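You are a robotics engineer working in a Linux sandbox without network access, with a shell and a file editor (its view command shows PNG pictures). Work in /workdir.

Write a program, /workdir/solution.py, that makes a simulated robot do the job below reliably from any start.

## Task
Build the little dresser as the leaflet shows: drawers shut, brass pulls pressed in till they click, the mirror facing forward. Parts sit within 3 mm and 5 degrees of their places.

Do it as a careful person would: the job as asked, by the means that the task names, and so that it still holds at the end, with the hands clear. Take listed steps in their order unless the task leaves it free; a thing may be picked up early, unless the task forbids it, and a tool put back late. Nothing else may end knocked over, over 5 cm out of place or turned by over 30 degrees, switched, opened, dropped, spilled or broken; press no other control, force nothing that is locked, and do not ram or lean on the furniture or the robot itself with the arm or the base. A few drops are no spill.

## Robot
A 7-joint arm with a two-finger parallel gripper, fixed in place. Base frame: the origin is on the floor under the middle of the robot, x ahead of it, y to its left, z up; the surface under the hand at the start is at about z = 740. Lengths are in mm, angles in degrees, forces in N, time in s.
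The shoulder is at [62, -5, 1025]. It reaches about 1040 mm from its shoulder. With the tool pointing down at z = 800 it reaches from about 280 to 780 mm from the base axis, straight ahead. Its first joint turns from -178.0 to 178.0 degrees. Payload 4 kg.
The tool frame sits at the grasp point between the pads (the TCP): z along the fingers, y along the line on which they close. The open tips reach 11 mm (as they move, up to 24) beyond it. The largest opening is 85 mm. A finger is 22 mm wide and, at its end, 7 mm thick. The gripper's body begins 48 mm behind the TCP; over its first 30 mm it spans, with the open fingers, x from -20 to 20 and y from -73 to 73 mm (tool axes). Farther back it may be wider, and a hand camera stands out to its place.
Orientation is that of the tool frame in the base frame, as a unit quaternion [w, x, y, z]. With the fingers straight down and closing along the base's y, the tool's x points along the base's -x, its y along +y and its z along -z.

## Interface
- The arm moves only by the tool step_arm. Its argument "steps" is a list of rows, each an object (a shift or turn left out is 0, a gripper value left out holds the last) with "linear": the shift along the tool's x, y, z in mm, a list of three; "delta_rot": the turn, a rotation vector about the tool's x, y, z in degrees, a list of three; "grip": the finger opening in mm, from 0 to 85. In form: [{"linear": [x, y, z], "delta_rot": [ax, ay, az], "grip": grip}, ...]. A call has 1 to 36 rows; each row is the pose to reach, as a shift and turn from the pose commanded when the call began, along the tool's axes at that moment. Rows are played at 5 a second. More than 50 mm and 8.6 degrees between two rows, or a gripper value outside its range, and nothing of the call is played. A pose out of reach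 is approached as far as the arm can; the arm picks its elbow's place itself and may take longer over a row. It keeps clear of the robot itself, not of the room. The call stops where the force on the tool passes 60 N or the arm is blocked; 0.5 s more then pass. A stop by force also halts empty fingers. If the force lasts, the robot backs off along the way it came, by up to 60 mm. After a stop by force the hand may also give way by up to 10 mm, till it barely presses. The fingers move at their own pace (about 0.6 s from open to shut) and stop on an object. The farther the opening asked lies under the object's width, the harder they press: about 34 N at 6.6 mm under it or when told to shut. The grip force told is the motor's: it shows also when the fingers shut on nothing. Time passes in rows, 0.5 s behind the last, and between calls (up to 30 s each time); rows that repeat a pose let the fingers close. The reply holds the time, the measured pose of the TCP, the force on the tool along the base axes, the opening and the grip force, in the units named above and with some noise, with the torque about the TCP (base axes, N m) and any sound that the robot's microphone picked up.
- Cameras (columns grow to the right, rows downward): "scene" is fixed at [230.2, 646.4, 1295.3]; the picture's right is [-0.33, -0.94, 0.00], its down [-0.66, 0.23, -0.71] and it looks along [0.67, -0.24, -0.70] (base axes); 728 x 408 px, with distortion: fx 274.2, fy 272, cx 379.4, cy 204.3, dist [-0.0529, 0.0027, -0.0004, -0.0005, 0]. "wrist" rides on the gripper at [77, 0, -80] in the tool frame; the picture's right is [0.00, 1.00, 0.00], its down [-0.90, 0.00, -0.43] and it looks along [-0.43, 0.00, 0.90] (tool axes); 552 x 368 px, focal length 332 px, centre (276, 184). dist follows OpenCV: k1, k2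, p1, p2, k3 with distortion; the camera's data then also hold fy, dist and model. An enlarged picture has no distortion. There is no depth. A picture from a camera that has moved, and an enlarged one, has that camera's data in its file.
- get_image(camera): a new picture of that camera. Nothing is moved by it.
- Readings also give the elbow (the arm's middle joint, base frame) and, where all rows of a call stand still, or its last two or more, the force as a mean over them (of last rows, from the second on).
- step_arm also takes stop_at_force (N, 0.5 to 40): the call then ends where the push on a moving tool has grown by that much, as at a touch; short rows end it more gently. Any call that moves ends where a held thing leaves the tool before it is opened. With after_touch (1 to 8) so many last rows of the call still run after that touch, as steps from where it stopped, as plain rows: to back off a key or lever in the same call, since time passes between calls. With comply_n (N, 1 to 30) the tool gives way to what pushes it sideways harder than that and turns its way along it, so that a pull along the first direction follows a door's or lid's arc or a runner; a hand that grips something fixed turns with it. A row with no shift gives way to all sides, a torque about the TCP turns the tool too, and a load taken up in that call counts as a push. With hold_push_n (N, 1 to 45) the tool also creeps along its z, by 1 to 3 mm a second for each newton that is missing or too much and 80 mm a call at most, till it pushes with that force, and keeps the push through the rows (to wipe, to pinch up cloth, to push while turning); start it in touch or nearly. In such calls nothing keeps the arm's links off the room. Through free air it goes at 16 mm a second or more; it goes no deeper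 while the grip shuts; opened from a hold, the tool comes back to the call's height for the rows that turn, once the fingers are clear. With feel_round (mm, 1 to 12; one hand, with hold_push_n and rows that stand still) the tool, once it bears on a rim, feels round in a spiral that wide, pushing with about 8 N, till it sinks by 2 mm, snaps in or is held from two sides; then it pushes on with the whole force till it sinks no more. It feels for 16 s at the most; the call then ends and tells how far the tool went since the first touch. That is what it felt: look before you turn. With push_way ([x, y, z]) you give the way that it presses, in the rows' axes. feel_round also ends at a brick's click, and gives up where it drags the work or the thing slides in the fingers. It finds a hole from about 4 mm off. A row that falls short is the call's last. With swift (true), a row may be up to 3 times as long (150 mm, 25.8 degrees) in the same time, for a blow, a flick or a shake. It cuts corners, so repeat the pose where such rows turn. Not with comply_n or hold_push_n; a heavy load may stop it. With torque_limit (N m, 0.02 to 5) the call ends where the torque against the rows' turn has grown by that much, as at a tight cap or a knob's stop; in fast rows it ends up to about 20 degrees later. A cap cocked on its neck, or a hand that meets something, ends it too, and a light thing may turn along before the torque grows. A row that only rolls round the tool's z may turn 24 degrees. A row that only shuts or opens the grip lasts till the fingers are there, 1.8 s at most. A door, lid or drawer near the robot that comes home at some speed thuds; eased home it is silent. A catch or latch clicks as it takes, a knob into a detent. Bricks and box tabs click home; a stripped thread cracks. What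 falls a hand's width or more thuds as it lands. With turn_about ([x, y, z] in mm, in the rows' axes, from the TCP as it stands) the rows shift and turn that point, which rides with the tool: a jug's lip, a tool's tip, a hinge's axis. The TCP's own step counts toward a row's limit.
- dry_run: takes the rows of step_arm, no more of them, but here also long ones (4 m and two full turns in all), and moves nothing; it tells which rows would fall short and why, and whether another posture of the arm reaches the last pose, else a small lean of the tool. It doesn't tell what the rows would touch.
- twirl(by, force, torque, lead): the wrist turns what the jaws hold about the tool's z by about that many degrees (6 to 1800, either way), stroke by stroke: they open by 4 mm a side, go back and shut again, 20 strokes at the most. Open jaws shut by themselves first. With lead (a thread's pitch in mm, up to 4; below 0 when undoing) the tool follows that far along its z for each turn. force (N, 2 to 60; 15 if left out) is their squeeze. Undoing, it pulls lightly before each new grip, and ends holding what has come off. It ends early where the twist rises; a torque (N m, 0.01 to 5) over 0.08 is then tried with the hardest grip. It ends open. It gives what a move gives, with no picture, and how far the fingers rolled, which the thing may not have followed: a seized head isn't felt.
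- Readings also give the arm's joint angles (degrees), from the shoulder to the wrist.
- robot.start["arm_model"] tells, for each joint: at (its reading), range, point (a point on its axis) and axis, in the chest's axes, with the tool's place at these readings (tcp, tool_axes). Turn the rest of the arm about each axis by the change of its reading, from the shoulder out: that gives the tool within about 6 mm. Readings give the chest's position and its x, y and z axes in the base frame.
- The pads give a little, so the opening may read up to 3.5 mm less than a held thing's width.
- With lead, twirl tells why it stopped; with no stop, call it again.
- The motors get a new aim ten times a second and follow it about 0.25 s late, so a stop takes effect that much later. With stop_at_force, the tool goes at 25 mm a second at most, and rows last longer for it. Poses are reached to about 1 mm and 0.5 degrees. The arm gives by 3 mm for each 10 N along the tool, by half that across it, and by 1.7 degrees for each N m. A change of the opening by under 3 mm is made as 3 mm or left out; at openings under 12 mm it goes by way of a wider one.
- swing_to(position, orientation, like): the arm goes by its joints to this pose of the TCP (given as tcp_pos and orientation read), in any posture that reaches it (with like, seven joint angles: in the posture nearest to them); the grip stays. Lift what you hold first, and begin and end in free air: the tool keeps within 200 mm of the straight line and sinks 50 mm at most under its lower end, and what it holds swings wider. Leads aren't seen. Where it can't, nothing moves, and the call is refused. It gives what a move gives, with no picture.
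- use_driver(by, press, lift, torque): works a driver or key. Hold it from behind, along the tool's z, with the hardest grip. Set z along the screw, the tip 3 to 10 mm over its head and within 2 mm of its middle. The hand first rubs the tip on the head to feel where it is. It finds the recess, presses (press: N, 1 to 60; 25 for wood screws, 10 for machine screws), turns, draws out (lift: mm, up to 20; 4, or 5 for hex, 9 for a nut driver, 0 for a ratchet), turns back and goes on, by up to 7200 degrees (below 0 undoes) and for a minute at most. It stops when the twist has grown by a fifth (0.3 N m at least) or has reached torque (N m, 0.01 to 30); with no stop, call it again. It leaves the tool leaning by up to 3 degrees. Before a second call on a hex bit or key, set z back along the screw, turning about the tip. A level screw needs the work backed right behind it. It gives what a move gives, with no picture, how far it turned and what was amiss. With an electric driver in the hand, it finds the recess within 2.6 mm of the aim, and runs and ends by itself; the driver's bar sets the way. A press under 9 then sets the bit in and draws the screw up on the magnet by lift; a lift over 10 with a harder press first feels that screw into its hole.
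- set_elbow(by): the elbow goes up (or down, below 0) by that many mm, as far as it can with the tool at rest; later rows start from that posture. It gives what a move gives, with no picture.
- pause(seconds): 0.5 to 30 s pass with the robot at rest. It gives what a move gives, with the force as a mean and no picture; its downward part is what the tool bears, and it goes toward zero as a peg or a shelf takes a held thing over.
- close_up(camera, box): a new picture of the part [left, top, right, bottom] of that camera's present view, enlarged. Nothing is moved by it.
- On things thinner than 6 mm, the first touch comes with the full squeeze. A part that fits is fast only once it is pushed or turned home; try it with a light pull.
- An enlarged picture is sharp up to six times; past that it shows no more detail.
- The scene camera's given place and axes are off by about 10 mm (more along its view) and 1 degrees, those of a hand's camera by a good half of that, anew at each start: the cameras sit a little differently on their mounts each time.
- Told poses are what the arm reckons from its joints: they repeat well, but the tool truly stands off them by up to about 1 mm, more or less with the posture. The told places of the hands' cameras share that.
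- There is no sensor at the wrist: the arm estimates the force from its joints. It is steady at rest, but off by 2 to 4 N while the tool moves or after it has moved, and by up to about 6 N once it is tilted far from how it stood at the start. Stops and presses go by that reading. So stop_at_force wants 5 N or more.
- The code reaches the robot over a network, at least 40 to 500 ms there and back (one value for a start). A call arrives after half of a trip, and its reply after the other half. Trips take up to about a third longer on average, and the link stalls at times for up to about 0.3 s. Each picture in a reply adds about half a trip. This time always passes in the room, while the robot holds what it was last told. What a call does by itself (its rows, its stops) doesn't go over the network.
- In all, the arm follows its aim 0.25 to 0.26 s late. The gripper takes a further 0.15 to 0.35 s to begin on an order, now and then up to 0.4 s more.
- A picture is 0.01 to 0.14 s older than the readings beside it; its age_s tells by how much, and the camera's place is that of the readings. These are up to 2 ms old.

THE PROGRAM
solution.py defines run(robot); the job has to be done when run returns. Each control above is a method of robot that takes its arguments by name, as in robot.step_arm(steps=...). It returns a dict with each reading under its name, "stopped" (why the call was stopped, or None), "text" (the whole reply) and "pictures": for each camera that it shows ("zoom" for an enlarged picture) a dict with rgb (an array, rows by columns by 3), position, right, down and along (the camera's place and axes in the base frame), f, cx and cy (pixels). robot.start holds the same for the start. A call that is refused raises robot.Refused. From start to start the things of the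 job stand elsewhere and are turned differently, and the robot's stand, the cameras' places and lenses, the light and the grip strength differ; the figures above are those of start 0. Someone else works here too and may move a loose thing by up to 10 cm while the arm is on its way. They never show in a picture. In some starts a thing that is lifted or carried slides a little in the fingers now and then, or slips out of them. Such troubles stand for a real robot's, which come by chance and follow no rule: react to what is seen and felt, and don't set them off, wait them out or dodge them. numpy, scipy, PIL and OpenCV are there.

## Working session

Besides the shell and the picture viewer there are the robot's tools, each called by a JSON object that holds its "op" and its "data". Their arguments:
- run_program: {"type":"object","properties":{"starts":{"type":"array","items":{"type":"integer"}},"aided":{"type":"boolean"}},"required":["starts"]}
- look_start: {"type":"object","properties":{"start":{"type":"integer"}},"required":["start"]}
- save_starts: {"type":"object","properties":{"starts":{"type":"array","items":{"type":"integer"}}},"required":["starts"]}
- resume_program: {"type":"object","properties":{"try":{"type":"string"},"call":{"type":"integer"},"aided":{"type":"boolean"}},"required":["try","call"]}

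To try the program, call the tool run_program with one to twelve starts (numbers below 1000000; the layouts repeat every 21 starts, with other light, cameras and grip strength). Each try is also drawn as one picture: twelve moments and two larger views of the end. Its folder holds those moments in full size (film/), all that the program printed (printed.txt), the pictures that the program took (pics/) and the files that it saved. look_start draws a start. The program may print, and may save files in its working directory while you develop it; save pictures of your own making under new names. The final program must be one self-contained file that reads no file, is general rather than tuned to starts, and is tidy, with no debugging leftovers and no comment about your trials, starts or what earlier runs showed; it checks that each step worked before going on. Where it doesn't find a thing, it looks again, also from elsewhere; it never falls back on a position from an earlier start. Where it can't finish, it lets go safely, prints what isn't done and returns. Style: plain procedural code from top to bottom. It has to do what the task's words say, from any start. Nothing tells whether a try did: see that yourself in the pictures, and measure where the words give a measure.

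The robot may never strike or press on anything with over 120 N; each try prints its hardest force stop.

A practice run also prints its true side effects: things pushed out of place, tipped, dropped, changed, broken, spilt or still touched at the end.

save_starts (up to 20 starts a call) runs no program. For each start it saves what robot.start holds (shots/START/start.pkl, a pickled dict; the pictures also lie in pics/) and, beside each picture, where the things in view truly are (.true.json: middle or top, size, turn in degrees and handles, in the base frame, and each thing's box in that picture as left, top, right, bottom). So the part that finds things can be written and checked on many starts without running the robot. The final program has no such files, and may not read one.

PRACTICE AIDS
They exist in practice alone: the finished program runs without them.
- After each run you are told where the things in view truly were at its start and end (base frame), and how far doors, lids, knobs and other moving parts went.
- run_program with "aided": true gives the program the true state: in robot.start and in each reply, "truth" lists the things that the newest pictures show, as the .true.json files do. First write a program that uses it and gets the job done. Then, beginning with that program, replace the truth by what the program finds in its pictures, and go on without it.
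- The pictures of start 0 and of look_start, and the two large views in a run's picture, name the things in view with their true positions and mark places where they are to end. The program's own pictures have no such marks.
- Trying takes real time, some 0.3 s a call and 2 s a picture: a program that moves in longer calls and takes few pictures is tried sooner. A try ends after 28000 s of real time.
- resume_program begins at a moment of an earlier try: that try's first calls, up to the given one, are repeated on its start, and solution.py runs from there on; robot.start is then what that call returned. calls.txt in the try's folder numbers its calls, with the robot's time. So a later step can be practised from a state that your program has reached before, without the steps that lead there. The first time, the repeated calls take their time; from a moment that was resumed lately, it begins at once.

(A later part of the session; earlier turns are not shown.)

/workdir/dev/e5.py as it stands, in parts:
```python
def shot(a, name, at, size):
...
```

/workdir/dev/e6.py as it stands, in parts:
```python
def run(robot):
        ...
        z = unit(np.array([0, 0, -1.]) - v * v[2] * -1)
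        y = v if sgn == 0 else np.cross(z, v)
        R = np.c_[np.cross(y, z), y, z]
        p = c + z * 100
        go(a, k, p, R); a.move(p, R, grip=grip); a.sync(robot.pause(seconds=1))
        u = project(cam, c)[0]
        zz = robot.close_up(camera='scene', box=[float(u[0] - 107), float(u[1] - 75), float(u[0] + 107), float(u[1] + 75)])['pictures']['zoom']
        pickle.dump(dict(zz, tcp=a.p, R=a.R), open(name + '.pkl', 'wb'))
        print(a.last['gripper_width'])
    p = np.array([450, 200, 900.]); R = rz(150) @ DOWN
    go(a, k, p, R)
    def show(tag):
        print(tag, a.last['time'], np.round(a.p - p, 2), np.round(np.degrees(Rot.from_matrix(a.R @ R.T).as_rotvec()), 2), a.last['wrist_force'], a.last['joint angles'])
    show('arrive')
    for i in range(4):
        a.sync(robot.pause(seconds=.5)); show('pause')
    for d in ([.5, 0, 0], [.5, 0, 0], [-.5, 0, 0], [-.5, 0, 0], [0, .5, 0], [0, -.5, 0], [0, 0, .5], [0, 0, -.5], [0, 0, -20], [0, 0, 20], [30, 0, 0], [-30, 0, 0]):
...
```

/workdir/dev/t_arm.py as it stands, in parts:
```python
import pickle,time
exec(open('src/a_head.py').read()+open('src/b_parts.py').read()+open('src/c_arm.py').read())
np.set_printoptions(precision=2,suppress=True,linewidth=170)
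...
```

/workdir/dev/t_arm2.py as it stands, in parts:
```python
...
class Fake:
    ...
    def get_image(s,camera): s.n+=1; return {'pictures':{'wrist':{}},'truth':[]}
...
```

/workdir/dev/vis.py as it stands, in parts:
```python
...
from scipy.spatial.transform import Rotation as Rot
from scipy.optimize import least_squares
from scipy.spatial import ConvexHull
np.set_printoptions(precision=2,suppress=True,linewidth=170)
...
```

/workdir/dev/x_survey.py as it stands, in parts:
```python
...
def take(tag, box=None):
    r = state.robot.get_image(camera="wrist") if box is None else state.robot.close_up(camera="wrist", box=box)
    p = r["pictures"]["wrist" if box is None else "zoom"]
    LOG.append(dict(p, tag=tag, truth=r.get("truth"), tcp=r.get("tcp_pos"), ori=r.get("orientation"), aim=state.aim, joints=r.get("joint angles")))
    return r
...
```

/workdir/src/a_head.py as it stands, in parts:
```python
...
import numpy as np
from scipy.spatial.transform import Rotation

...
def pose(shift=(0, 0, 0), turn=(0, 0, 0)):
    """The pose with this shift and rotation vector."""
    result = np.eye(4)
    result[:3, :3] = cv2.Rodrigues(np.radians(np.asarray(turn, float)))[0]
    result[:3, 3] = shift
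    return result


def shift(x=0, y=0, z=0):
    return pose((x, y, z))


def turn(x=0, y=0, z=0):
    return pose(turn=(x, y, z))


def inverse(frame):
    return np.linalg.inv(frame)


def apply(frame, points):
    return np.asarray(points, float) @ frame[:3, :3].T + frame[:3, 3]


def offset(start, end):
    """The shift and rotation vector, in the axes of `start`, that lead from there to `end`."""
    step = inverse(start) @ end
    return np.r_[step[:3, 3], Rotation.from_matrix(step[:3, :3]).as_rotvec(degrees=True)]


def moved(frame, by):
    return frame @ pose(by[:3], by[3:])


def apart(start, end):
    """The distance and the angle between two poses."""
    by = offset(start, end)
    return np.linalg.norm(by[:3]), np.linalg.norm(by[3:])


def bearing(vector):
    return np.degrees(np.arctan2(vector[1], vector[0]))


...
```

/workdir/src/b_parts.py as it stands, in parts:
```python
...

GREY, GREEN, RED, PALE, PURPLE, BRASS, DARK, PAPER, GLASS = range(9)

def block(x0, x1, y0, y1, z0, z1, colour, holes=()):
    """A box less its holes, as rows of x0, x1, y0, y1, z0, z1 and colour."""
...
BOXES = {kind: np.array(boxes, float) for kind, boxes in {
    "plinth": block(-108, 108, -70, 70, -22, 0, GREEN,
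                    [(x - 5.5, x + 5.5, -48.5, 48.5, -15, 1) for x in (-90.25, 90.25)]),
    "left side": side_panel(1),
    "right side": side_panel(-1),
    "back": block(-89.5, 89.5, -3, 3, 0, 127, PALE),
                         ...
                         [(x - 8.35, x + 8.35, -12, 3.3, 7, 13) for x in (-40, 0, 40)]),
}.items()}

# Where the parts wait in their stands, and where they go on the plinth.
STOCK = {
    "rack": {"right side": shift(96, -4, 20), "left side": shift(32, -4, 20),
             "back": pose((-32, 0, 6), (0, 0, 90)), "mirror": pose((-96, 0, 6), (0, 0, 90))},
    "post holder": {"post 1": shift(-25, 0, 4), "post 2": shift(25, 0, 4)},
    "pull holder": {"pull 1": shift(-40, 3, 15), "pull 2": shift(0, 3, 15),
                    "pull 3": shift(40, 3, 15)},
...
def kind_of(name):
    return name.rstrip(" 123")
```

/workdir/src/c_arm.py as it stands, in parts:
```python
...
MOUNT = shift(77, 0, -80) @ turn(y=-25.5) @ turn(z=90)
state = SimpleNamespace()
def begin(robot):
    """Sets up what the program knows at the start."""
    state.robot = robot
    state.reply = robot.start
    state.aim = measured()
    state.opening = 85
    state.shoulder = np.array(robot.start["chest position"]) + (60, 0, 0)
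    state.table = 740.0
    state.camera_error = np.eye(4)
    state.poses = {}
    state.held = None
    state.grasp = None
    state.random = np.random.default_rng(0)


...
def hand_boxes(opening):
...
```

View /workdir/dev/g1.png

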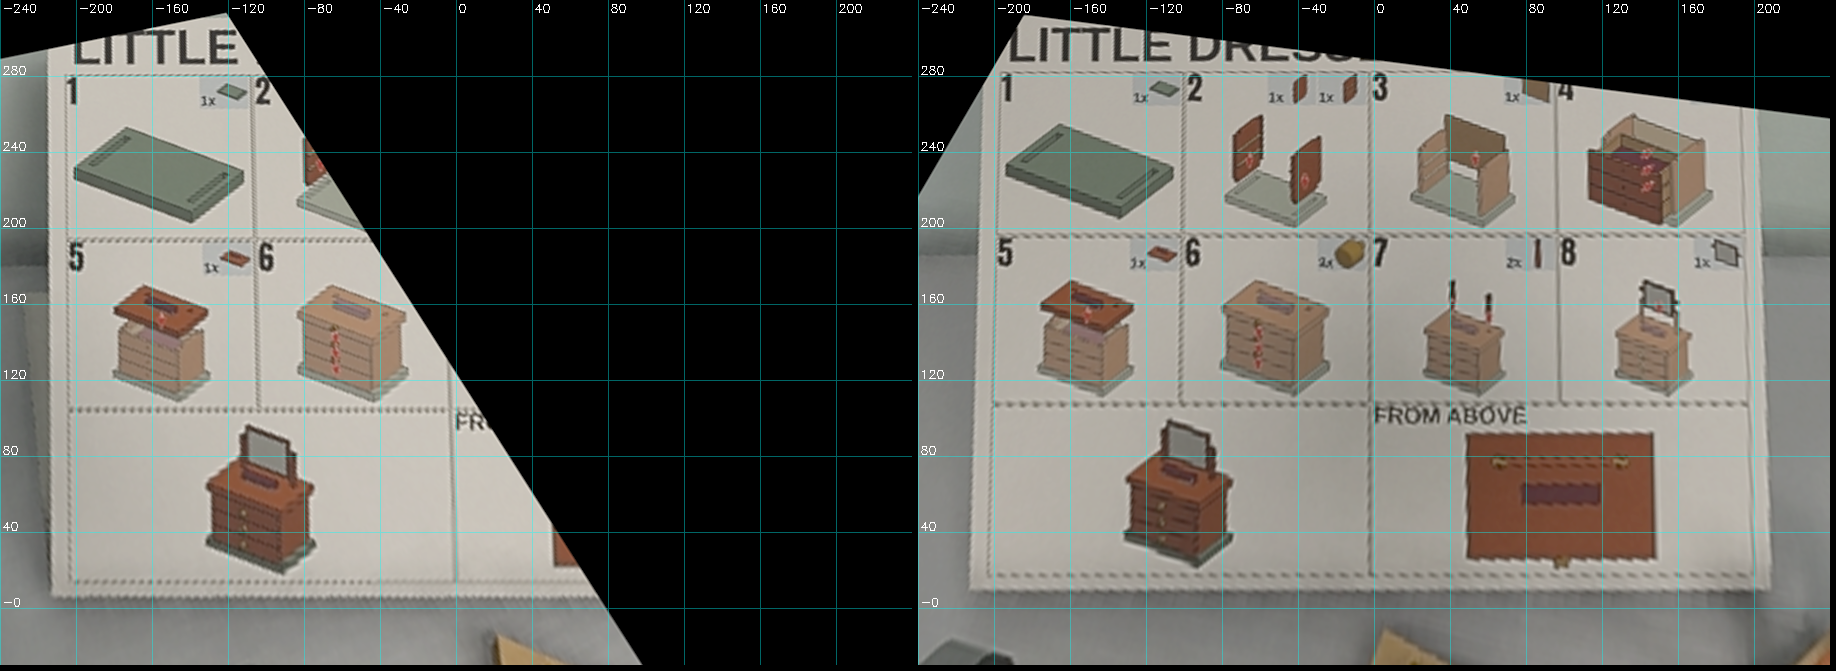

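```bash
cd /workdir && python3 - <<'E'
s=open('src/b_parts.py').read()
s=s.replace("GREY, GREEN, RED, PALE, PURPLE, BRASS, DARK, PAPER, GLASS = range(9)","GREY, GREEN, RED, PALE, PURPLE, BRASS, GLASS = range(7)")
s=s.replace('''}.items()}
''','''    "leaflet": block(-210, 210, 0, 12, 0, 297, GREY) + block(50, 148, -1, 0, 18, 83, RED)
    + block(-128, -78, -1, 0, 22, 65, RED) + block(-185, -120, -1, 0, 210, 238, GREEN),
}.items()}

# How the things that stand free rest on the table.
RESTING = {"plinth": shift(z=22), "leaflet": shift(z=7) @ turn(x=-30)}
''',1)
open('src/b_parts.py','w').write(s)
s=open('src/c_arm.py').read()
s=s.replace('DARK','GREY')
open('src/c_arm.py','w').write(s)
E
cat > src/d_sight.py <<'E'
# ---------------------------------------------------------------- seeing

# Each colour as a line of points (log red/green, log green/blue), with the table's grey at zero.
HUES = {GREY: [(-0.01, 0), (0.03, 0.04)], GREEN: [(-0.11, 0.06), (-0.45, 0.25)],
        RED: [(0.36, 0.1), (0.58, 0.3), (0.68, 0.6), (0.85, 1.4)],
        PALE: [(0.17, 0.26), (0.27, 0.42), (0.36, 0.4), (0.42, 0.6)],
        PURPLE: [(0.4, -0.15), (1.2, -0.3)], BRASS: [(0.17, 0.6), (0.3, 1.0), (0.45, 1.7)]}


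def colour_table():
    """How likely each colour is, over a grid of hues in steps of 0.02 from -1."""
    grid = np.stack(np.meshgrid(*2 * [np.arange(150) * 0.02 - 1], indexing="ij"), 2)
    distance = []
    for line in HUES.values():
        points = np.concatenate([np.linspace(a, b, 20) for a, b in zip(line, line[1:])])
        distance.append(np.linalg.norm((grid[:, :, None] - points) * (1, 0.7), axis=3).min(2))
    likely = np.exp((np.min(distance, 0) - distance) / 0.025)
    likely /= likely.sum(0)
    return np.stack([*likely, np.full((150, 150), 0.5)], 2).astype(np.float32)


def box_edges(boxes):
    """Points along the outer edges and colour borders, their ways, and the ways out of the body."""
    def colour_at(points):
        inside = ((points[:, None] > boxes[:, 0:6:2]) & (points[:, None] < boxes[:, 1:6:2])).all(2)
        return np.where(inside.any(1), boxes[inside.argmax(1), 6], -1)

    found = []
    for box, axis, i, j in product(boxes, range(3), (0, 1), (0, 1)):
        u, v = (axis + 1) % 3, (axis + 2) % 3
        low, high = box[2 * axis] + 1, box[2 * axis + 1] - 1
        count = int((high - low) / 1.5)
        points = np.zeros((max(count, 0), 3))
        points[:, axis] = low + (np.arange(count) + 0.5) / max(count, 1) * (high - low)
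        points[:, u], points[:, v] = box[2 * u + i], box[2 * v + j]
        corners = np.array([0.3 * (a * np.eye(3)[u] + b * np.eye(3)[v])
                            for a, b in product((-1, 1), repeat=2)])
        around = np.array([colour_at(points + corner) for corner in corners])
        filled = (around >= 0).sum(0)
        keep = (filled == 1) | ((filled < 4) & (around > box[6]).any(0))
        found.append(np.c_[points, np.tile(np.eye(3)[axis], (len(points), 1)),
                           (around < 0).T @ corners][keep])
    return np.split(np.concatenate(found), 3, axis=1)


COLOUR_TABLE = colour_table()
EDGES = {kind: box_edges(boxes) for kind, boxes in BOXES.items()}


def hues(rgb):
    logs = np.log(cv2.GaussianBlur(rgb.astype(np.float32), (0, 0), 0.7) + 6)
    return logs[..., :2] - logs[..., 1:]


def white_of(rgb):
    """The hue of the grey things in a picture."""
    all_hues = hues(rgb)[rgb.min(2) > 50]
    white = np.array([0, 0.05])
    for width in (0.12, 0.08, 0.05):
        white = np.median(all_hues[np.abs(all_hues - white).max(1) < width], 0)
    return white


def project(view, points):
    """The pixels of points that are given in the camera's frame."""
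    return view.centre + view.focus * points[..., :2] / np.maximum(points[..., 2:], 1)


def view_of(shot):
    """A picture with its camera, its colours and its gradients; the fingers are blanked out."""
    told = pose(shot["position"])
    told[:3, :3] = Rotation.from_matrix(np.c_[shot["right"], shot["down"], shot["along"]]).as_matrix()
    view = SimpleNamespace(told=told, tool=told @ inverse(MOUNT), focus=shot["f"], rgb=shot["rgb"],
                           centre=np.array([shot["cx"], shot["cy"]]) - 0.5)
    covered = np.zeros(view.rgb.shape[:2], np.uint8)
    for box in hand_boxes(state.reply["gripper_width"]):
        if box[4] > -60:
            corners = apply(inverse(MOUNT @ state.camera_error), list(product(*box[:6].reshape(3, 2))))
            cv2.fillConvexPoly(covered, cv2.convexHull(project(view, corners).astype(np.int32)), 1)
    view.free = cv2.dilate(covered, np.ones((7, 7), np.uint8)) == 0
    view.free[[0, 1, -2, -1]] = view.free[:, [0, 1, -2, -1]] = False
    cells = np.clip((hues(view.rgb) - state.white + 1.01) / 0.02, 0, 149).astype(int)
    view.colours = COLOUR_TABLE[cells[..., 0], cells[..., 1]]
    view.colours[~view.free] = 0.4
    smooth = cv2.GaussianBlur(view.rgb.astype(np.float32), (0, 0), 0.6)
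    level = cv2.GaussianBlur(smooth.mean(2), (0, 0), 6)[..., None] + 25
    view.slopes = [cv2.Scharr(smooth, -1, *order) / 32 / level * view.free[..., None]
                   for order in ((1, 0), (0, 1))]
    return view


def look(box=None):
    """A view from the hand camera, or an enlarged part of it."""
    if box is None:
        view = view_of(state.robot.get_image(camera="wrist")["pictures"]["wrist"])
    else:
        view = view_of(state.robot.close_up(camera="wrist", box=box)["pictures"]["zoom"])
    if state.held:
        state.poses[state.held] = view.tool @ state.grasp
    return view


def camera_of(view):
    return view.told @ state.camera_error


def pixel_index(view, pixels):
    """Row and column of the nearest pixels; those outside fall on the blanked border."""
    spots = np.clip(np.rint(pixels), 0, np.array(view.free.shape[::-1]) - 1).astype(int)
    return spots[..., 1], spots[..., 0]


def cast(eye, points, things):
    """Where rays from the eye through the points first hit (1 is at the point), and what colour."""
    rays = points - eye
    first = np.where(rays[:, 2] < 0, (state.table - 2 - eye[2]) / np.minimum(rays[:, 2], -1e-6), 1e6)
    colour = np.full(len(rays), GREY)
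    for name, frame in things.items():
        boxes = BOXES[kind_of(name)]
        start, ways = apply(inverse(frame), eye), rays @ frame[:3, :3] + 1e-9
        low, high = ((boxes[:, i:6:2] - start) / ways[:, None] for i in (0, 1))
        enter, leave = np.minimum(low, high).max(2), np.maximum(low, high).min(2)
        enter[(enter >= leave) | (enter < 0)] = np.inf
        nearer = enter.min(1) < first
        first[nearer], colour[nearer] = enter.min(1)[nearer], boxes[enter.argmin(1), 6][nearer]
    return first, colour


def things_near(point, distance=260):
    return {name: frame for name, frame in state.poses.items()
            if np.linalg.norm(frame[:2, 3] - point[:2]) < distance or name == state.held}


def edge_lines(name, frame, view, reach):
    """Short search lines across the edges of a thing that should show in a view.

    Along each line, `evidence` tells how well an edge between the expected colours shows.
    """
    points, ways, outward = EDGES[kind_of(name)]
    camera = camera_of(view)
    seen = apply(inverse(camera) @ frame, points)
    pixels = project(view, seen)
    along = project(view, apply(inverse(camera) @ frame, points + ways)) - pixels
    length = np.linalg.norm(along, axis=1) + 1e-9
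    spaced = np.diff(np.floor(np.cumsum(np.minimum(length * 1.5 / 5, 1))), prepend=0) > 0
    keep = np.nonzero(spaced & view.free[pixel_index(view, pixels)] & (seen[:, 2] > 30))[0]
    things = {**things_near(frame[:3, 3]), name: frame}
    keep = keep[cast(camera[:3, 3], apply(frame, (points + outward)[keep]), things)[0] > 0.999]
    if len(keep) < 4:
        return None
    seen, pixels, along = seen[keep], pixels[keep], along[keep] / length[keep, None]
    normal = along[:, ::-1] * (-1, 1)

    probes = pixels + np.array([-3.5, -1.2, 1.2, 3.5])[:, None, None] * normal
    rays = np.c_[(probes.reshape(-1, 2) - view.centre) / view.focus, np.ones(4 * len(keep))]
    beyond_a, a, b, beyond_b = cast(camera[:3, 3], apply(camera, rays), things)[1].reshape(4, -1)
    stride = 0.5 if reach <= 8 else 1.0
    steps = np.arange(-int(reach), int(reach) + 0.1, stride)
    spots = (pixels[:, None] + steps[:, None] * normal[:, None]).astype(np.float32)
    gx, gy = (sum(cv2.remap(slope, (spots + by * along[:, None]).astype(np.float32), None,
                            cv2.INTER_LINEAR) for by in (-1.5, 0, 1.5)) / 3 for slope in view.slopes)
    across = np.linalg.norm(gx * normal[:, None, :1] + gy * normal[:, None, 1:], axis=2)
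    strength = across ** 3 / ((gx ** 2 + gy ** 2).sum(2) + 1e-6)
    before, after = (pixel_index(view, spots + by * normal[:, None]) for by in (-2, 2))
    a0, a1, b0, b1 = (view.colours[(*at, colour[:, None])] for colour in (a, b) for at in (before, after))
    border = np.maximum(a0 * (1 - a1) * (a != GREY)[:, None], b1 * (1 - b0) * (b != GREY)[:, None])
    agreement = np.where((a == b)[:, None], 0.5 * np.maximum(a0, a1), border)
    evidence = strength / (strength + 0.05) * (0.15 + 0.85 * agreement)
    keep = (a != b) | ((a == beyond_a) & (b == beyond_b))
    return SimpleNamespace(view=view, steps=steps, **{key: value[keep] for key, value in dict(
        points=apply(inverse(frame) @ camera, seen), seen=seen, pixels=pixels, normal=normal,
        strength=strength, evidence=evidence, border=a != b).items()})


def sensitivity(lines, pivot):
    """How many pixels each edge point moves along its line per mm and per degree at the pivot."""
    x, y, z = lines.seen.T
    nx, ny = lines.normal.T
    to_pivot = inverse(pivot) @ camera_of(lines.view)
    way = (np.c_[nx, ny, -(nx * x + ny * y) / z] * (lines.view.focus / z)[:, None]) @ to_pivot[:3, :3].T
    return np.c_[way, np.radians(np.cross(apply(to_pivot, lines.seen), way))]


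def nearest_edges(lines, width):
    """For each line the offset of the likeliest edge, and how much it counts."""
    left, middle, right = lines.strength[:, :-2], lines.strength[:, 1:-1], lines.strength[:, 2:]
    worth = lines.evidence[:, 1:-1] * ((middle >= left) & (middle > right))
    best = np.arange(len(worth)), (worth / (1 + (lines.steps[1:-1] / width) ** 2)).argmax(1)
    fine = 0.5 * (left - right)[best] / np.minimum((left - 2 * middle + right)[best], -1e-9)
    return lines.steps[1:-1][best[1]] + np.clip(fine, -1, 1) * np.diff(lines.steps)[0], worth[best]


def fit(name, frame, views, spread, pivot=None):
    """Fits a thing's edges to the views, from a guess that may be off by `spread` at the pivot.

    Gives the pose, the share of its colour borders that were found there, and the matches.
    """
    pivot = frame if pivot is None else pivot
    spread = np.array(spread, float)
    error = np.zeros(6)

    def lines_now(scale):
        guess = moved(pivot, error) @ inverse(pivot) @ frame
        middle = apply(guess, EDGES[kind_of(name)][0].mean(0))
        doubt = scale * (spread[:3].max() + 1.5 * spread[3:].max())
        found = [edge_lines(name, guess, view, np.clip(
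            2.5 * doubt * view.focus / np.linalg.norm(middle - view.told[:3, 3]), 5, 60)) for view in views]
        return [(lines, sensitivity(lines, moved(pivot, error))) for lines in found
                if lines and len(lines.seen)]

    for scale in (1, 0.6, 0.3, 0.12):
        trials = state.random.normal(size=(1200, 6)) * spread * scale
        trials[:300] *= 0.3
        score = -0.5 * (((error + trials) / spread) ** 2).sum(1)
        for lines, slope in lines_now(scale):
            moves = slope @ trials.T
            width = np.maximum(0.3 * moves.std(1), 0.8)[:, None, None]
            wide = (lines.evidence[:, None] / (1 + ((lines.steps[:, None] - lines.steps) / width) ** 2)).max(2)
            cells = np.rint((moves - lines.steps[0]) / np.diff(lines.steps)[0]).astype(int)
            score += 2 * np.take_along_axis(wide, np.clip(cells, 0, len(lines.steps) - 1), 1).sum(0)
        error += trials[np.argsort(-score)[:4]].mean(0)

    for width in (2.5, 1.5, 1.2):
        matches = [(lines, slope, *nearest_edges(lines, width)) for lines, slope in lines_now(0)]
        if not matches:
            return frame, 0, []
        slope, gap, worth = (np.concatenate(column) for column in list(zip(*matches))[1:])
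        noise = np.concatenate([np.hypot(0.5, 0.25 * m[0].view.focus / m[0].seen[:, 2]) for m in matches])
        step = np.zeros(6)
        for _ in range(5):
            weight = worth / noise ** 2 / (1 + ((gap - slope @ step) / (width * noise)) ** 2) ** 2
            step = np.linalg.solve(slope.T * weight @ slope + np.diag(spread ** -2),
                                   slope.T @ (weight * gap) - error / spread ** 2)
        error += step
    border = np.concatenate([m[0].border for m in matches])
    hit = (np.abs(gap - slope @ step) < 2.2 * noise) & (worth > 0.15)
    return moved(pivot, error) @ inverse(pivot) @ frame, hit[border].sum() / (border.sum() + 3), matches


def with_stock(name, frame):
    """A thing's pose, with those of the parts that are still waiting in it."""
    return {name: frame, **{part: frame @ place for part, place in STOCK.get(name, {}).items()
                            if part not in state.taken}}


def colour_match(name, frame, view, moves=np.zeros((1, 3))):
    """How well a view shows the colours of a thing at this pose, for each of some small shifts."""
    things = with_stock(name, frame)
    targets = []
    for part, place in things.items():
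        boxes = BOXES[kind_of(part)]
        picks = boxes[state.random.integers(len(boxes), size=300 // len(things))]
        targets.append(apply(place, state.random.uniform(picks[:, 0:6:2] - 8, picks[:, 1:6:2] + 8)))
    targets = np.concatenate(targets)
    eye, to_camera = camera_of(view)[:3, 3], inverse(camera_of(view))
    colour = cast(eye, targets, things)[1]
    shifts = project(view, apply(to_camera, frame[:3, 3] + moves)) - project(view, apply(to_camera, frame[:3, 3]))
    pixels = project(view, apply(to_camera, targets)) + shifts[:, None]
    counts = np.bincount(colour)[colour]
    weight = (colour != GLASS) / np.maximum(counts, 25)
    return view.colours[(*pixel_index(view, pixels), colour)] @ weight / weight.sum()


def best_views(point, views):
    """The views in the order of how freely they show the surroundings of a point."""
    ring = point + 70 * np.array(list(product((-1, -0.4, 0.4, 1), (-1, -0.4, 0.4, 1), (0,))))

    def merit(view):
        seen = apply(inverse(camera_of(view)), ring)
        return view.free[pixel_index(view, project(view, seen))].mean() - np.linalg.norm(seen[0]) / 3000
    return sorted(views, key=merit, reverse=True)


def search(name, views, around, radius):
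    """Poses on the table, best first, at which the views show the colours of a thing."""
    rest = RESTING.get(kind_of(name), np.eye(4))
    own = np.unique(np.concatenate([BOXES[kind_of(part)][:, 6] for part in with_stock(name, rest)]))
    own = own[(own != GREY) & (own != GLASS)].astype(int)
    square = np.array(list(product(np.linspace(-1, 1, 9), np.linspace(-1, 1, 9), (0,))))
    found = []
    for x, y in product(np.arange(-radius, radius + 1, 50), repeat=2):
        spot = np.array([around[0] + x, around[1] + y, state.table])
        if not 180 < np.linalg.norm((spot - state.shoulder)[:2]) < 950:
            continue
        view = best_views(spot + (0, 0, 20), views)[0]
        patch = spot + (0, 0, 15) + (90 if name == "leaflet" else 35) * square
        at = pixel_index(view, project(view, apply(inverse(camera_of(view)), patch)))
        if (view.colours[at][:, own].sum(1) * view.free[at]).mean() < 0.1:
            continue
        for yaw in range(0, 360, 10):
            frame = shift(*spot) @ turn(z=yaw) @ rest
            scores = colour_match(name, frame, view, 24 * square)
            found.append((scores.max(), shift(*24 * square[scores.argmax()]) @ frame))
    found.sort(key=lambda entry: -entry[0])
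    distinct = []
    for score, frame in found[:60]:
        if all(d > 40 or a > 35 for d, a in (apart(frame, other) for _, other in distinct)):
            distinct.append((score, frame))
    return distinct


E
cat > dev/lib.py <<'E'
import pickle,time,sys,glob
for f in ('a_head','b_parts','c_arm','d_sight'): exec(open(f'/workdir/src/{f}.py').read())
np.set_printoptions(precision=2,suppress=True,linewidth=190)
PAL=np.array([(128,128,128),(0,200,0),(0,60,255),(120,200,240),(200,0,200),(0,255,255),(255,200,0)],np.float32)
def load(run,s):
    st=pickle.load(open(f'/workdir/shots/{s%21}/start.pkl','rb')); begin(SimpleNamespace(start=st))
    state.white=white_of(st['pictures']['wrist']['rgb']); state.taken=set()
    L=pickle.load(open(f'/workdir/runs/{run}_start{s}/log.pkl','rb'))
    truth={}
    for l in L:
        for t in l['truth'] or []: truth[(t['name'],tuple(t['centre']))]=t
    return L,list(truth.values())
def overlay(view,items,sc=2):
    im=cv2.resize((255*(view.rgb[:,:,::-1]/255.)**.75).astype(np.uint8),None,fx=sc,fy=sc,interpolation=cv2.INTER_CUBIC)
    for name,frame in items:
        l=edge_lines(name,frame,view,5)
        if not l or not len(l.seen): continue
        gap,w=nearest_edges(l,1.5)
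        for p,g,ww,b in zip(l.pixels,gap,w,l.border):
            ok=abs(g)<1.3 and ww>(.15 if b else .05)
            cv2.circle(im,tuple(np.rint(((p+.5)*sc-.5)*8).astype(int)),8,((0,255,0) if b else (255,255,0)) if ok else ((0,0,255) if b else (255,0,255)),-1,cv2.LINE_AA,3)
    return im
def tile(ims,n,out='/workdir/dev/g1.png'):
    ims=list(ims)
    while len(ims)%n: ims.append(ims[0]*0)
    cv2.imwrite(out,np.vstack([np.hstack(ims[i:i+n]) for i in range(0,len(ims),n)]))
E
cat > dev/t_see.py <<'E'
exec(open('/workdir/dev/lib.py').read())
ims=[]
for s in (5,13,16):
    L,truth=load('011',s); print(s,state.white)
    V=[view_of(l) for l in L if l['tag']=='survey']
    for v in (V[2],V[6]): ims.append((v.colours[...,:6]@PAL[:6]/v.colours[...,:6].sum(2,keepdims=True)).astype(np.uint8))
    for name in ('plinth','drawer','top','rack','post holder','pull holder','leaflet'):
        t=time.time(); r=search(name,V,(60,0),900)
        print(name,round(time.time()-t,1),[(round(float(sc),2),*F[:2,3].round().tolist(),round(bearing(F[:3,0]))) for sc,F in r[:5]])
tile(ims,3)
E
python3 dev/t_see.py
```

```text
5 [0.01 0.03]
plinth 5.0 [(0.89, 442.0, -32.0, -150), (0.88, 436.0, -26.0, 30), (0.76, 428.0, -24.0, 80), (0.76, 442.0, -18.0, -10), (0.75, 484.0, -38.0, 110)]
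drawer 5.3 [(0.84, 278.0, -282.0, -90), (0.83, 478.0, -432.0, 170), (0.77, 436.0, -268.0, -100), (0.54, 422.0, -424.0, 170), (0.53, 378.0, -282.0, 90)]
top 4.0 [(0.89, 342.0, 338.0, -100), (0.89, 342.0, 338.0, 80), (0.76, 466.0, -468.0, -10), (0.76, 478.0, -276.0, 80), (0.75, 316.0, -282.0, 90)]
rack 12.0 [(0.69, 584.0, 250.0, -90), (0.57, 578.0, 294.0, 180), (0.56, 534.0, 250.0, -90), (0.56, 584.0, 256.0, -140), (0.56, 572.0, 244.0, 150)]
post holder 7.9 [(0.87, 686.0, -306.0, -60), (0.86, 686.0, -306.0, 120), (0.67, 622.0, 144.0, -10), (0.66, 616.0, 362.0, 180), (0.66, 548.0, 374.0, 30)]
pull holder 6.2 [(0.86, 684.0, -150.0, 70), (0.82, 686.0, -150.0, -110), (0.61, 672.0, -188.0, -110), (0.56, 660.0, 356.0, 140), (0.56, 534.0, 376.0, -170)]
leaflet 10.1 [(0.98, 836.0, -174.0, 90), (0.98, 536.0, -626.0, 10), (0.98, 842.0, -282.0, 50), (0.98, 492.0, 626.0, 160), (0.97, 354.0, 824.0, 180)]
13 [-0.05  0.06]
plinth 4.6 [(0.81, 410.0, 456.0, -120), (0.78, 416.0, 450.0, 50), (0.74, 436.0, 476.0, -50), (0.73, 360.0, 432.0, -10), (0.72, 386.0, 412.0, 50)]
drawer 5.7 [(0.8, 410.0, 100.0, -50), (0.75, 666.0, 62.0, -150), (0.72, 516.0, 226.0, -50), (0.56, 716.0, -18.0, 30), (0.55, 586.0, 282.0, 130)]
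top 3.9 [(0.91, 36.0, 526.0, -70), (0.87, 36.0, 526.0, 120), (0.77, 436.0, 124.0, 130), (0.75, 684.0, 32.0, 30), (0.74, 534.0, 262.0, 130)]
rack 11.9 [(0.76, 248.0, 656.0, -60), (0.58, 222.0, 638.0, -20), (0.58, 236.0, 732.0, 100), (0.58, 260.0, 676.0, -100), (0.55, 286.0, 676.0, -60)]
post holder 7.7 [(0.87, 798.0, 244.0, -70), (0.86, 798.0, 244.0, 120), (0.76, 798.0, 244.0, 80), (0.66, 816.0, 276.0, 20), (0.65, 816.0, 276.0, -160)]
pull holder 5.3 [(0.8, 636.0, 326.0, -40), (0.76, 634.0, 326.0, 140), (0.58, 234.0, 824.0, 180), (0.57, 666.0, 300.0, 120), (0.57, 566.0, 350.0, 180)]
leaflet 8.8 [(0.98, 586.0, 532.0, 120), (0.98, 566.0, 624.0, 140), (0.98, 834.0, 288.0, 100), (0.97, 622.0, 694.0, 160), (0.97, 772.0, 456.0, 140)]
16 [0.03 0.08]
plinth 4.8 [(0.88, 536.0, -24.0, -120), (0.88, 528.0, -18.0, 60), (0.77, 516.0, 32.0, 160), (0.76, 536.0, -26.0, 10), (0.75, 534.0, -74.0, -30)]
drawer 6.3 [(0.85, 398.0, -262.0, -90), (0.78, 372.0, -450.0, 150), (0.75, 242.0, -176.0, -90), (0.54, 334.0, -426.0, 150), (0.53, 492.0, -262.0, 90)]
top 4.2 [(0.86, 354.0, 318.0, -90), (0.86, 348.0, 312.0, 90), (0.79, 278.0, -174.0, 80), (0.78, 354.0, -488.0, -30), (0.74, 434.0, -262.0, 90)]
rack 12.9 [(0.67, 566.0, 300.0, -80), (0.61, 436.0, 324.0, -170), (0.57, 442.0, 268.0, 180), (0.56, 560.0, 300.0, 100), (0.56, 586.0, 338.0, 160)]
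post holder 8.4 [(0.89, 622.0, -376.0, -110), (0.86, 616.0, -376.0, 70), (0.67, 510.0, 412.0, -140), (0.66, 628.0, 212.0, 10), (0.66, 516.0, 412.0, 40)]
pull holder 6.2 [(0.84, 584.0, -250.0, -100), (0.81, 584.0, -250.0, 90), (0.57, 642.0, 388.0, 110), (0.56, 604.0, -218.0, 50), (0.56, 572.0, -288.0, 50)]
leaflet 9.1 [(0.99, 836.0, -212.0, 90), (0.98, 486.0, 632.0, 170), (0.98, 492.0, -626.0, 0), (0.98, 866.0, -268.0, 40), (0.98, 836.0, 176.0, 90)]
```

View /workdir/dev/g1.png

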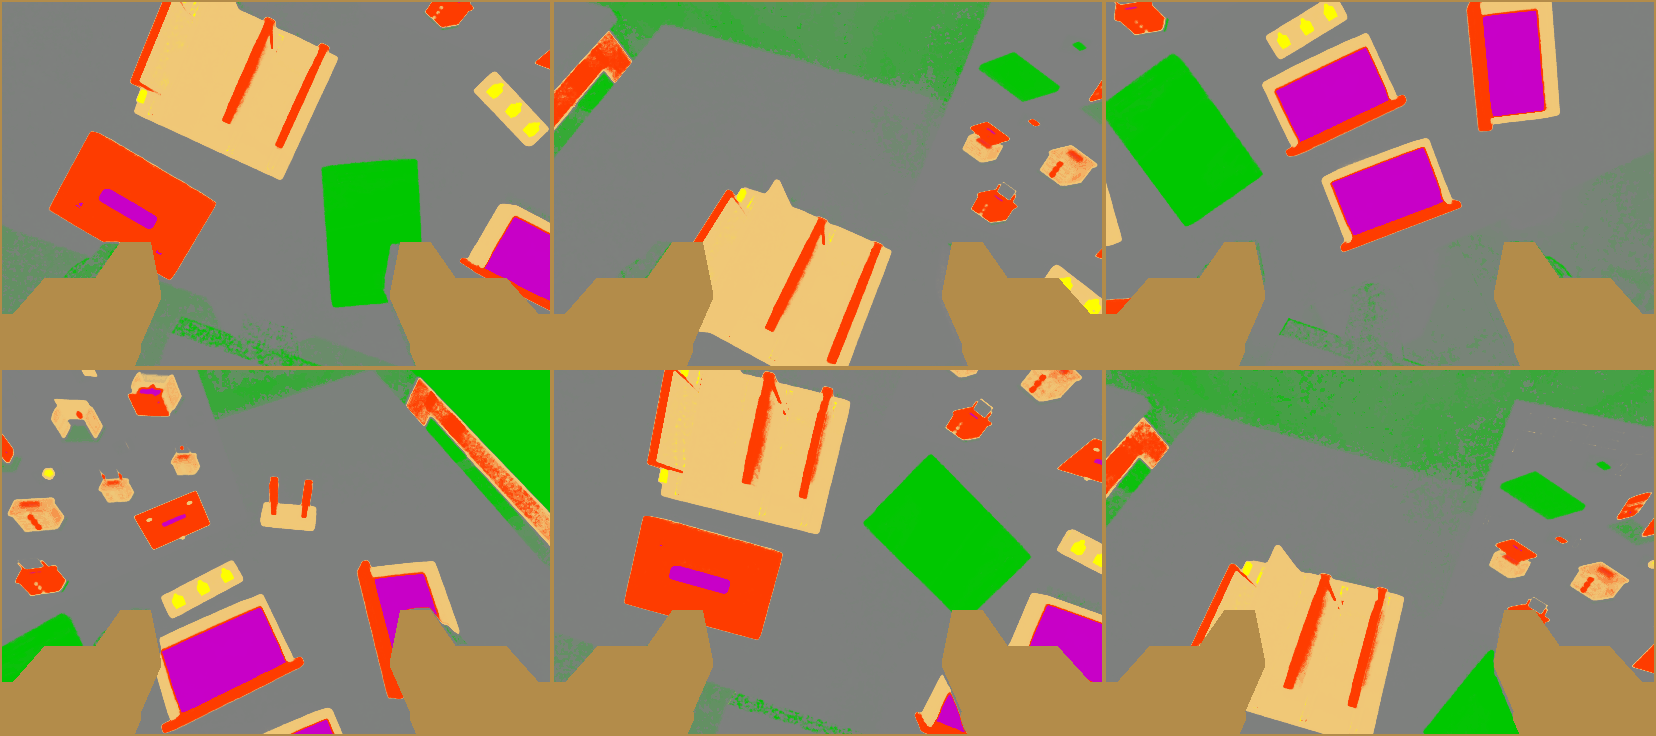

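```bash
cd /workdir && python3 - <<'E'
s=open('src/d_sight.py').read()
s=s.replace("@ weight / weight.sum()","@ weight / max(weight.sum(), 2)")
s=s.replace('''        if not 180 < np.linalg.norm((spot - state.shoulder)[:2]) < 950:
            continue
''','''        if (not 180 < np.linalg.norm((spot - state.shoulder)[:2]) < 950
                or cast(spot + (0, 0, 300), spot[None], known)[0][0] < 1):
            continue
''').replace('''    found = []
    for x, y in product(np.arange(-radius''','''    known = {other: frame for other, frame in state.poses.items()
             if other not in with_stock(name, rest) and other != state.held and other != "leaflet"}
    found = []
    for x, y in product(np.arange(-radius''')
s+='''def find(name, views, around, radius):
    """Looks for a thing on the table and notes its pose; tells whether it was found."""
    before = dict(state.poses)
    best, best_merit = None, 1.2
    for score, frame in search(name, views, around, radius)[:4]:
        if score > 0.55:
            state.poses.update(with_stock(name, frame))
            view = best_views(frame[:3, 3], views)[0]
            for spread in ((6, 6, 2, 0.4, 0.4, 4), (2, 2, 2, 0.4, 0.4, 1.5)):
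                frame, share, _ = fit(name, frame, [view], spread)
                state.poses.update(with_stock(name, frame))
            merit = share + colour_match(name, frame, view)[0]
            if merit > best_merit:
                best, best_merit = frame, merit
    state.poses = before
    if best is not None:
        state.poses.update(with_stock(name, best))
    return best is not None


def solve_camera(matches, plinth):
    """The camera's error on its mount, and the plinth's pose, that suit the matches of all views."""
    def misses(x):
        found = []
        for lines, _, gap, worth in matches:
            to_camera = inverse(lines.view.told @ moved(np.eye(4), x[:6])) @ moved(plinth, x[6:])
            miss = project(lines.view, apply(to_camera, lines.points)) - lines.pixels
            found.append(((miss * lines.normal).sum(1) - gap) * np.sqrt(worth))
        return found

    spread = np.array([2, 2, 2, 0.2, 0.2, 0.2, 20, 20, 0.5, 0.03, 0.03, 5])
    x = least_squares(lambda x: np.concatenate([*misses(x), x / spread]), np.zeros(12),
                      loss="soft_l1", f_scale=0.7).x
    return moved(np.eye(4), x[:6]), moved(plinth, x[6:]), [np.median(np.abs(m)) for m in misses(x)]


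def level(name, frame):
    """The nearest pose in which the thing rests on the table."""
    return shift(*frame[:2, 3], state.table) @ turn(z=bearing(frame[:3, 0])) @ RESTING.get(kind_of(name), np.eye(4))


'''
open('src/d_sight.py','w').write(s)
s=open('src/a_head.py').read()
s=s.replace("from scipy.spatial","from scipy.optimize import least_squares\nfrom scipy.spatial")
open('src/a_head.py','w').write(s)
E
cat > dev/t_see.py <<'E'
exec(open('/workdir/dev/lib.py').read())
ims=[]
_fit=fit
def fit(name,*a,**k):
    r=_fit(name,*a,**k)
    if VERB and a[2][0]==2: print('   ',name,r[0][:3,3],round(bearing(r[0][:3,0]),1),round(r[1],2),colour_match(name,r[0],a[1][0]))
    return r
for s in (5,13,16):
    VERB=s==5
    L,truth=load('011',s); print(s,state.white)
    V=[view_of(l) for l in L if l['tag']=='survey']
    for name in ('plinth','drawer 1','drawer 2','drawer 3','top','rack','post holder','pull holder','leaflet'):
        t=time.time(); r=find(name,V,(60,0),900); F=state.poses.get(name,np.eye(4))
        print(name,round(time.time()-t,1),r,F[:3,3],round(bearing(F[:3,0]),1))
    VERB=0
    M=[]
    for l in L:
        if l['tag']=='plinth':
            v=view_of(l); F,sh,m=fit('plinth',state.poses['plinth'],[v],(8,8,5,.8,.8,1.5)); F,sh,m=fit('plinth',F,[v],(2,2,2,.5,.5,.5)); M+=m; print(F[:3,3],round(sh,2),end=' ')
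    E,F,res=solve_camera(M,level('plinth',state.poses['plinth']))
    print('\ncal',offset(np.eye(4),E),F[:3,3],bearing(F[:3,0]),F[:2,2]*57.3,np.array(res))
    state.camera_error=E
    for name in ('plinth','drawer 1','drawer 2','drawer 3','top','rack','post holder','pull holder','leaflet'):
        if name in state.poses:
            F,sh,m=fit(name,level(name,state.poses[name]),best_views(state.poses[name][:3,3],V)[:2],(6,6,.5,.1,.1,1.5)); state.poses.update(with_stock(name,F))
            B=BOXES[kind_of(name)]; c=apply(F,(B[:,0:6:2].min(0)+B[:,1:6:2].max(0))/2)
            t=min(truth,key=lambda t:np.linalg.norm(c-t['centre'])); print('  ',name,t['name'],c-t['centre'],round((bearing(F[:3,0])-t['yaw']+180)%360-180,1),round(sh,2))
    if s!=16: ims+= [overlay(v,state.poses.items(),1.6) for v in (V[2],V[7 if s==5 else 6])]
tile(ims,2)
E
python3 dev/t_see.py
```

```text
5 [0.01 0.03]
    plinth [437.32 -23.63 763.44] -155.0 0.95 [0.92]
    plinth [437.39 -23.66 763.66] 25.1 0.92 [0.88]
    plinth [432.05 -24.7  762.15] 81.0 0.07 [0.59]
    plinth [437.28 -16.97 761.41] -4.4 0.06 [0.63]
plinth 5.3 True [437.32 -23.63 763.44] -155.0
    drawer 1 [ 476.43 -429.66  743.77] 171.7 0.89 [0.88]
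    drawer 1 [ 276.34 -283.86  742.61] -88.9 0.74 [0.84]
    drawer 1 [ 438.21 -269.55  741.68] -96.8 0.75 [0.88]
    drawer 1 [ 433.9  -424.26  740.46] 171.6 0.52 [0.54]
drawer 1 6.0 True [ 476.43 -429.66  743.77] 171.7
    drawer 2 [ 276.33 -283.85  742.56] -88.9 0.74 [0.84]
    drawer 2 [ 438.2  -269.56  741.73] -96.8 0.75 [0.84]
    drawer 2 [ 475.68 -430.3   741.29] 171.5 0.95 [0.88]
drawer 2 5.8 True [ 475.68 -430.3   741.29] 171.5
    drawer 3 [ 438.2  -269.56  741.74] -96.8 0.75 [0.83]
    drawer 3 [ 276.33 -283.86  742.56] -88.9 0.74 [0.85]
    drawer 3 [ 476.37 -429.79  743.42] 171.7 0.88 [0.86]
    drawer 3 [ 428.14 -423.52  740.6 ] 171.6 0.45 [0.59]
drawer 3 6.1 True [ 476.37 -429.79  743.42] 171.7
    top [344.89 337.76 742.46] 79.0 0.8 [0.88]
    top [344.91 337.76 742.46] -101.0 0.8 [0.93]
    top [ 301.35 -288.24  740.09] 91.1 0.06 [0.7]
    top [ 500.27 -281.66  740.  ] 83.1 0.35 [0.64]
top 4.4 True [344.91 337.76 742.46] -101.0
    rack [569.89 250.   744.42] -94.8 0.78 [0.78]
    rack [444.96 313.8  739.37] 171.6 0.12 [0.38]
    rack [568.01 256.23 739.2 ] -58.1 0.08 [0.44]
    rack [576.51 313.44 742.82] 85.5 0.23 [0.48]
rack 13.7 True [569.89 250.   744.42] -94.8
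    post holder [ 686.73 -303.14  741.27] 119.9 0.94 [0.87]
    post holder [ 686.67 -303.05  741.38] -60.0 0.88 [0.9]
    post holder [885.79 108.54 740.09] -141.5 0.1 [0.61]
    post holder [ 730.14 -321.67  739.57] -10.4 0.11 [0.57]
post holder 7.8 True [ 686.73 -303.14  741.27] 119.9
    pull holder [ 682.83 -150.8   742.44] -114.5 0.93 [0.88]
    pull holder [ 682.84 -150.69  742.48] 65.5 0.83 [0.81]
    pull holder [ 666.69 -187.42  740.86] -114.5 0.54 [0.63]
    pull holder [ 666.68 -187.44  740.83] 65.6 0.44 [0.55]
pull holder 5.9 True [ 682.83 -150.8   742.44] -114.5
    leaflet [587.45  95.24 741.59] 87.8 0.01 [0.62]
    leaflet [476.87 239.37 748.31] 136.1 0.01 [0.67]
    leaflet [432.54 225.01 746.99] 146.2 0.03 [0.66]
    leaflet [638.71 101.3  747.31] 86.4 0.14 [0.3]
leaflet 11.3 False [0. 0. 0.] 0.0
[432.91 -31.46 763.22] 0.93 [436.22 -29.39 764.97] 0.98 [438.45 -26.68 762.46] 0.89 [436.52 -22.78 761.83] 0.91 [433.   -21.41 765.18] 0.96 [429.36 -21.31 762.9 ] 0.93 [427.75 -25.81 764.78] 0.94 
cal [ 4.2   3.14  2.61 -0.05 -0.1  -0.07] [432.85 -26.12 762.22] -154.83777794831764 [-0.02  0.  ] [0.19 0.18 0.19 0.21 0.24 0.25 0.19]
   plinth dresser plinth [0.8  0.67 0.25] -180.0 0.88
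   drawer 1 little drawer [ 0.22 -0.31  0.62] -0.3 0.97
   drawer 2 little drawer [ 0.2  -0.43  1.03] -0.3 0.97
   drawer 3 little drawer [ 0.42 -0.35  1.21] -0.3 0.92
   top dresser top [ 0.22  0.63 -0.41] 180.0 0.79
   rack panel rack [0.92 0.76 0.41] 0.5 0.77
   post holder post holder [ 0.58 -1.03  0.21] -179.9 0.85
   pull holder knob holder [0.65 0.59 0.05] -0.3 0.92
13 [-0.05  0.06]
plinth 5.2 True [411.58 449.06 760.48] 54.4
drawer 1 6.4 True [520.65 222.9  737.04] -44.9
drawer 2 6.4 True [520.65 222.89 737.04] -44.9
drawer 3 6.1 True [520.67 222.89 737.05] -44.9
top 4.9 True [ 35.26 523.67 735.93] -65.1
rack 12.8 True [245.14 652.3  737.06] -57.9
post holder 7.2 True [802.49 246.89 738.98] 103.7
pull holder 5.1 True [637.61 328.02 738.92] -39.8
leaflet 9.5 False [0. 0. 0.] 0.0
[408.16 446.36 758.35] 0.96 [410.46 445.07 758.69] 0.98 [410.6  446.76 758.1 ] 0.95 [411.92 449.09 760.02] 0.96 [410.87 450.46 759.23] 0.98 [409.81 449.82 757.76] 0.96 
cal [-1.64  3.73 -1.94  0.29  0.01 -0.05] [409.41 447.96 761.03] 54.49537550839961 [-0. -0.] [0.18 0.17 0.17 0.22 0.2  0.19]
   plinth dresser plinth [-0.77  1.47 -0.63] -0.5 0.97
   drawer 1 little drawer [-0.27  1.68 -0.53] 0.2 0.84
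   drawer 2 little drawer [-0.27  1.68 -0.53] 0.2 0.84
   drawer 3 little drawer [-0.27  1.68 -0.53] 0.2 0.85
   top dresser top [-0.46  0.92 -0.46] 0.1 0.88
   rack panel rack [-1.13  1.62 -0.1 ] 0.2 0.94
   post holder mirror post [  6.28 -22.83 -44.81] 180.0 0.89
   pull holder knob holder [-1.37  1.52 -0.01] 0.3 0.95
16 [0.03 0.08]
plinth 5.7 True [530.53 -17.91 763.09] 65.7
drawer 1 6.9 True [ 369.42 -445.55  741.52] 154.5
drawer 2 6.5 True [ 398.47 -263.43  739.3 ] -89.6
drawer 3 6.3 True [ 369.72 -447.16  738.02] 154.4
top 4.2 True [352.07 311.91 740.07] 94.0
rack 12.7 True [559.81 297.96 742.42] -84.0
post holder 7.6 True [ 618.25 -380.38  738.5 ] -112.1
pull holder 5.9 True [ 585.29 -249.86  738.99] -96.8
leaflet 9.4 True [669.74 -83.12 740.5 ] -85.8
[532.06 -25.42 762.78] 0.97 [533.86 -23.14 763.26] 0.96 [532.48 -19.42 762.75] 0.91 [530.81 -18.61 760.3 ] 0.87 [528.16 -18.88 762.29] 0.92 [527.36 -18.69 762.83] 0.87 [524.85 -21.29 762.95] 0.89 [526.23 -24.69 762.48] 0.95 
cal [ 3.88 -1.34  1.35 -0.27  0.03  0.77] [529.41 -22.35 761.43] 64.96626582461073 [ 0. -0.] [0.15 0.2  0.21 0.26 0.24 0.16 0.19 0.17]
   plinth dresser plinth [-0.47  0.59 -0.59] -180.0 0.9
   drawer 1 little drawer [-0.55 -0.12 -0.49] -0.2 0.95
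   drawer 2 little drawer [-0.06 -0.28  0.67] 0.5 0.88
   drawer 3 little drawer [-0.59 -0.03 -0.42] -0.2 0.97
   top dresser top [-0.83  1.   -0.  ] -179.8 0.86
   rack panel rack [-0.81  1.13 -0.03] 0.2 0.93
   post holder post holder [0.08 0.9  0.14] 0.0 0.9
   pull holder knob holder [-0.13  0.35 -0.04] 0.4 0.9
   leaflet dresser leaflet [-18.     0.97   0.75] -0.5 0.41
```

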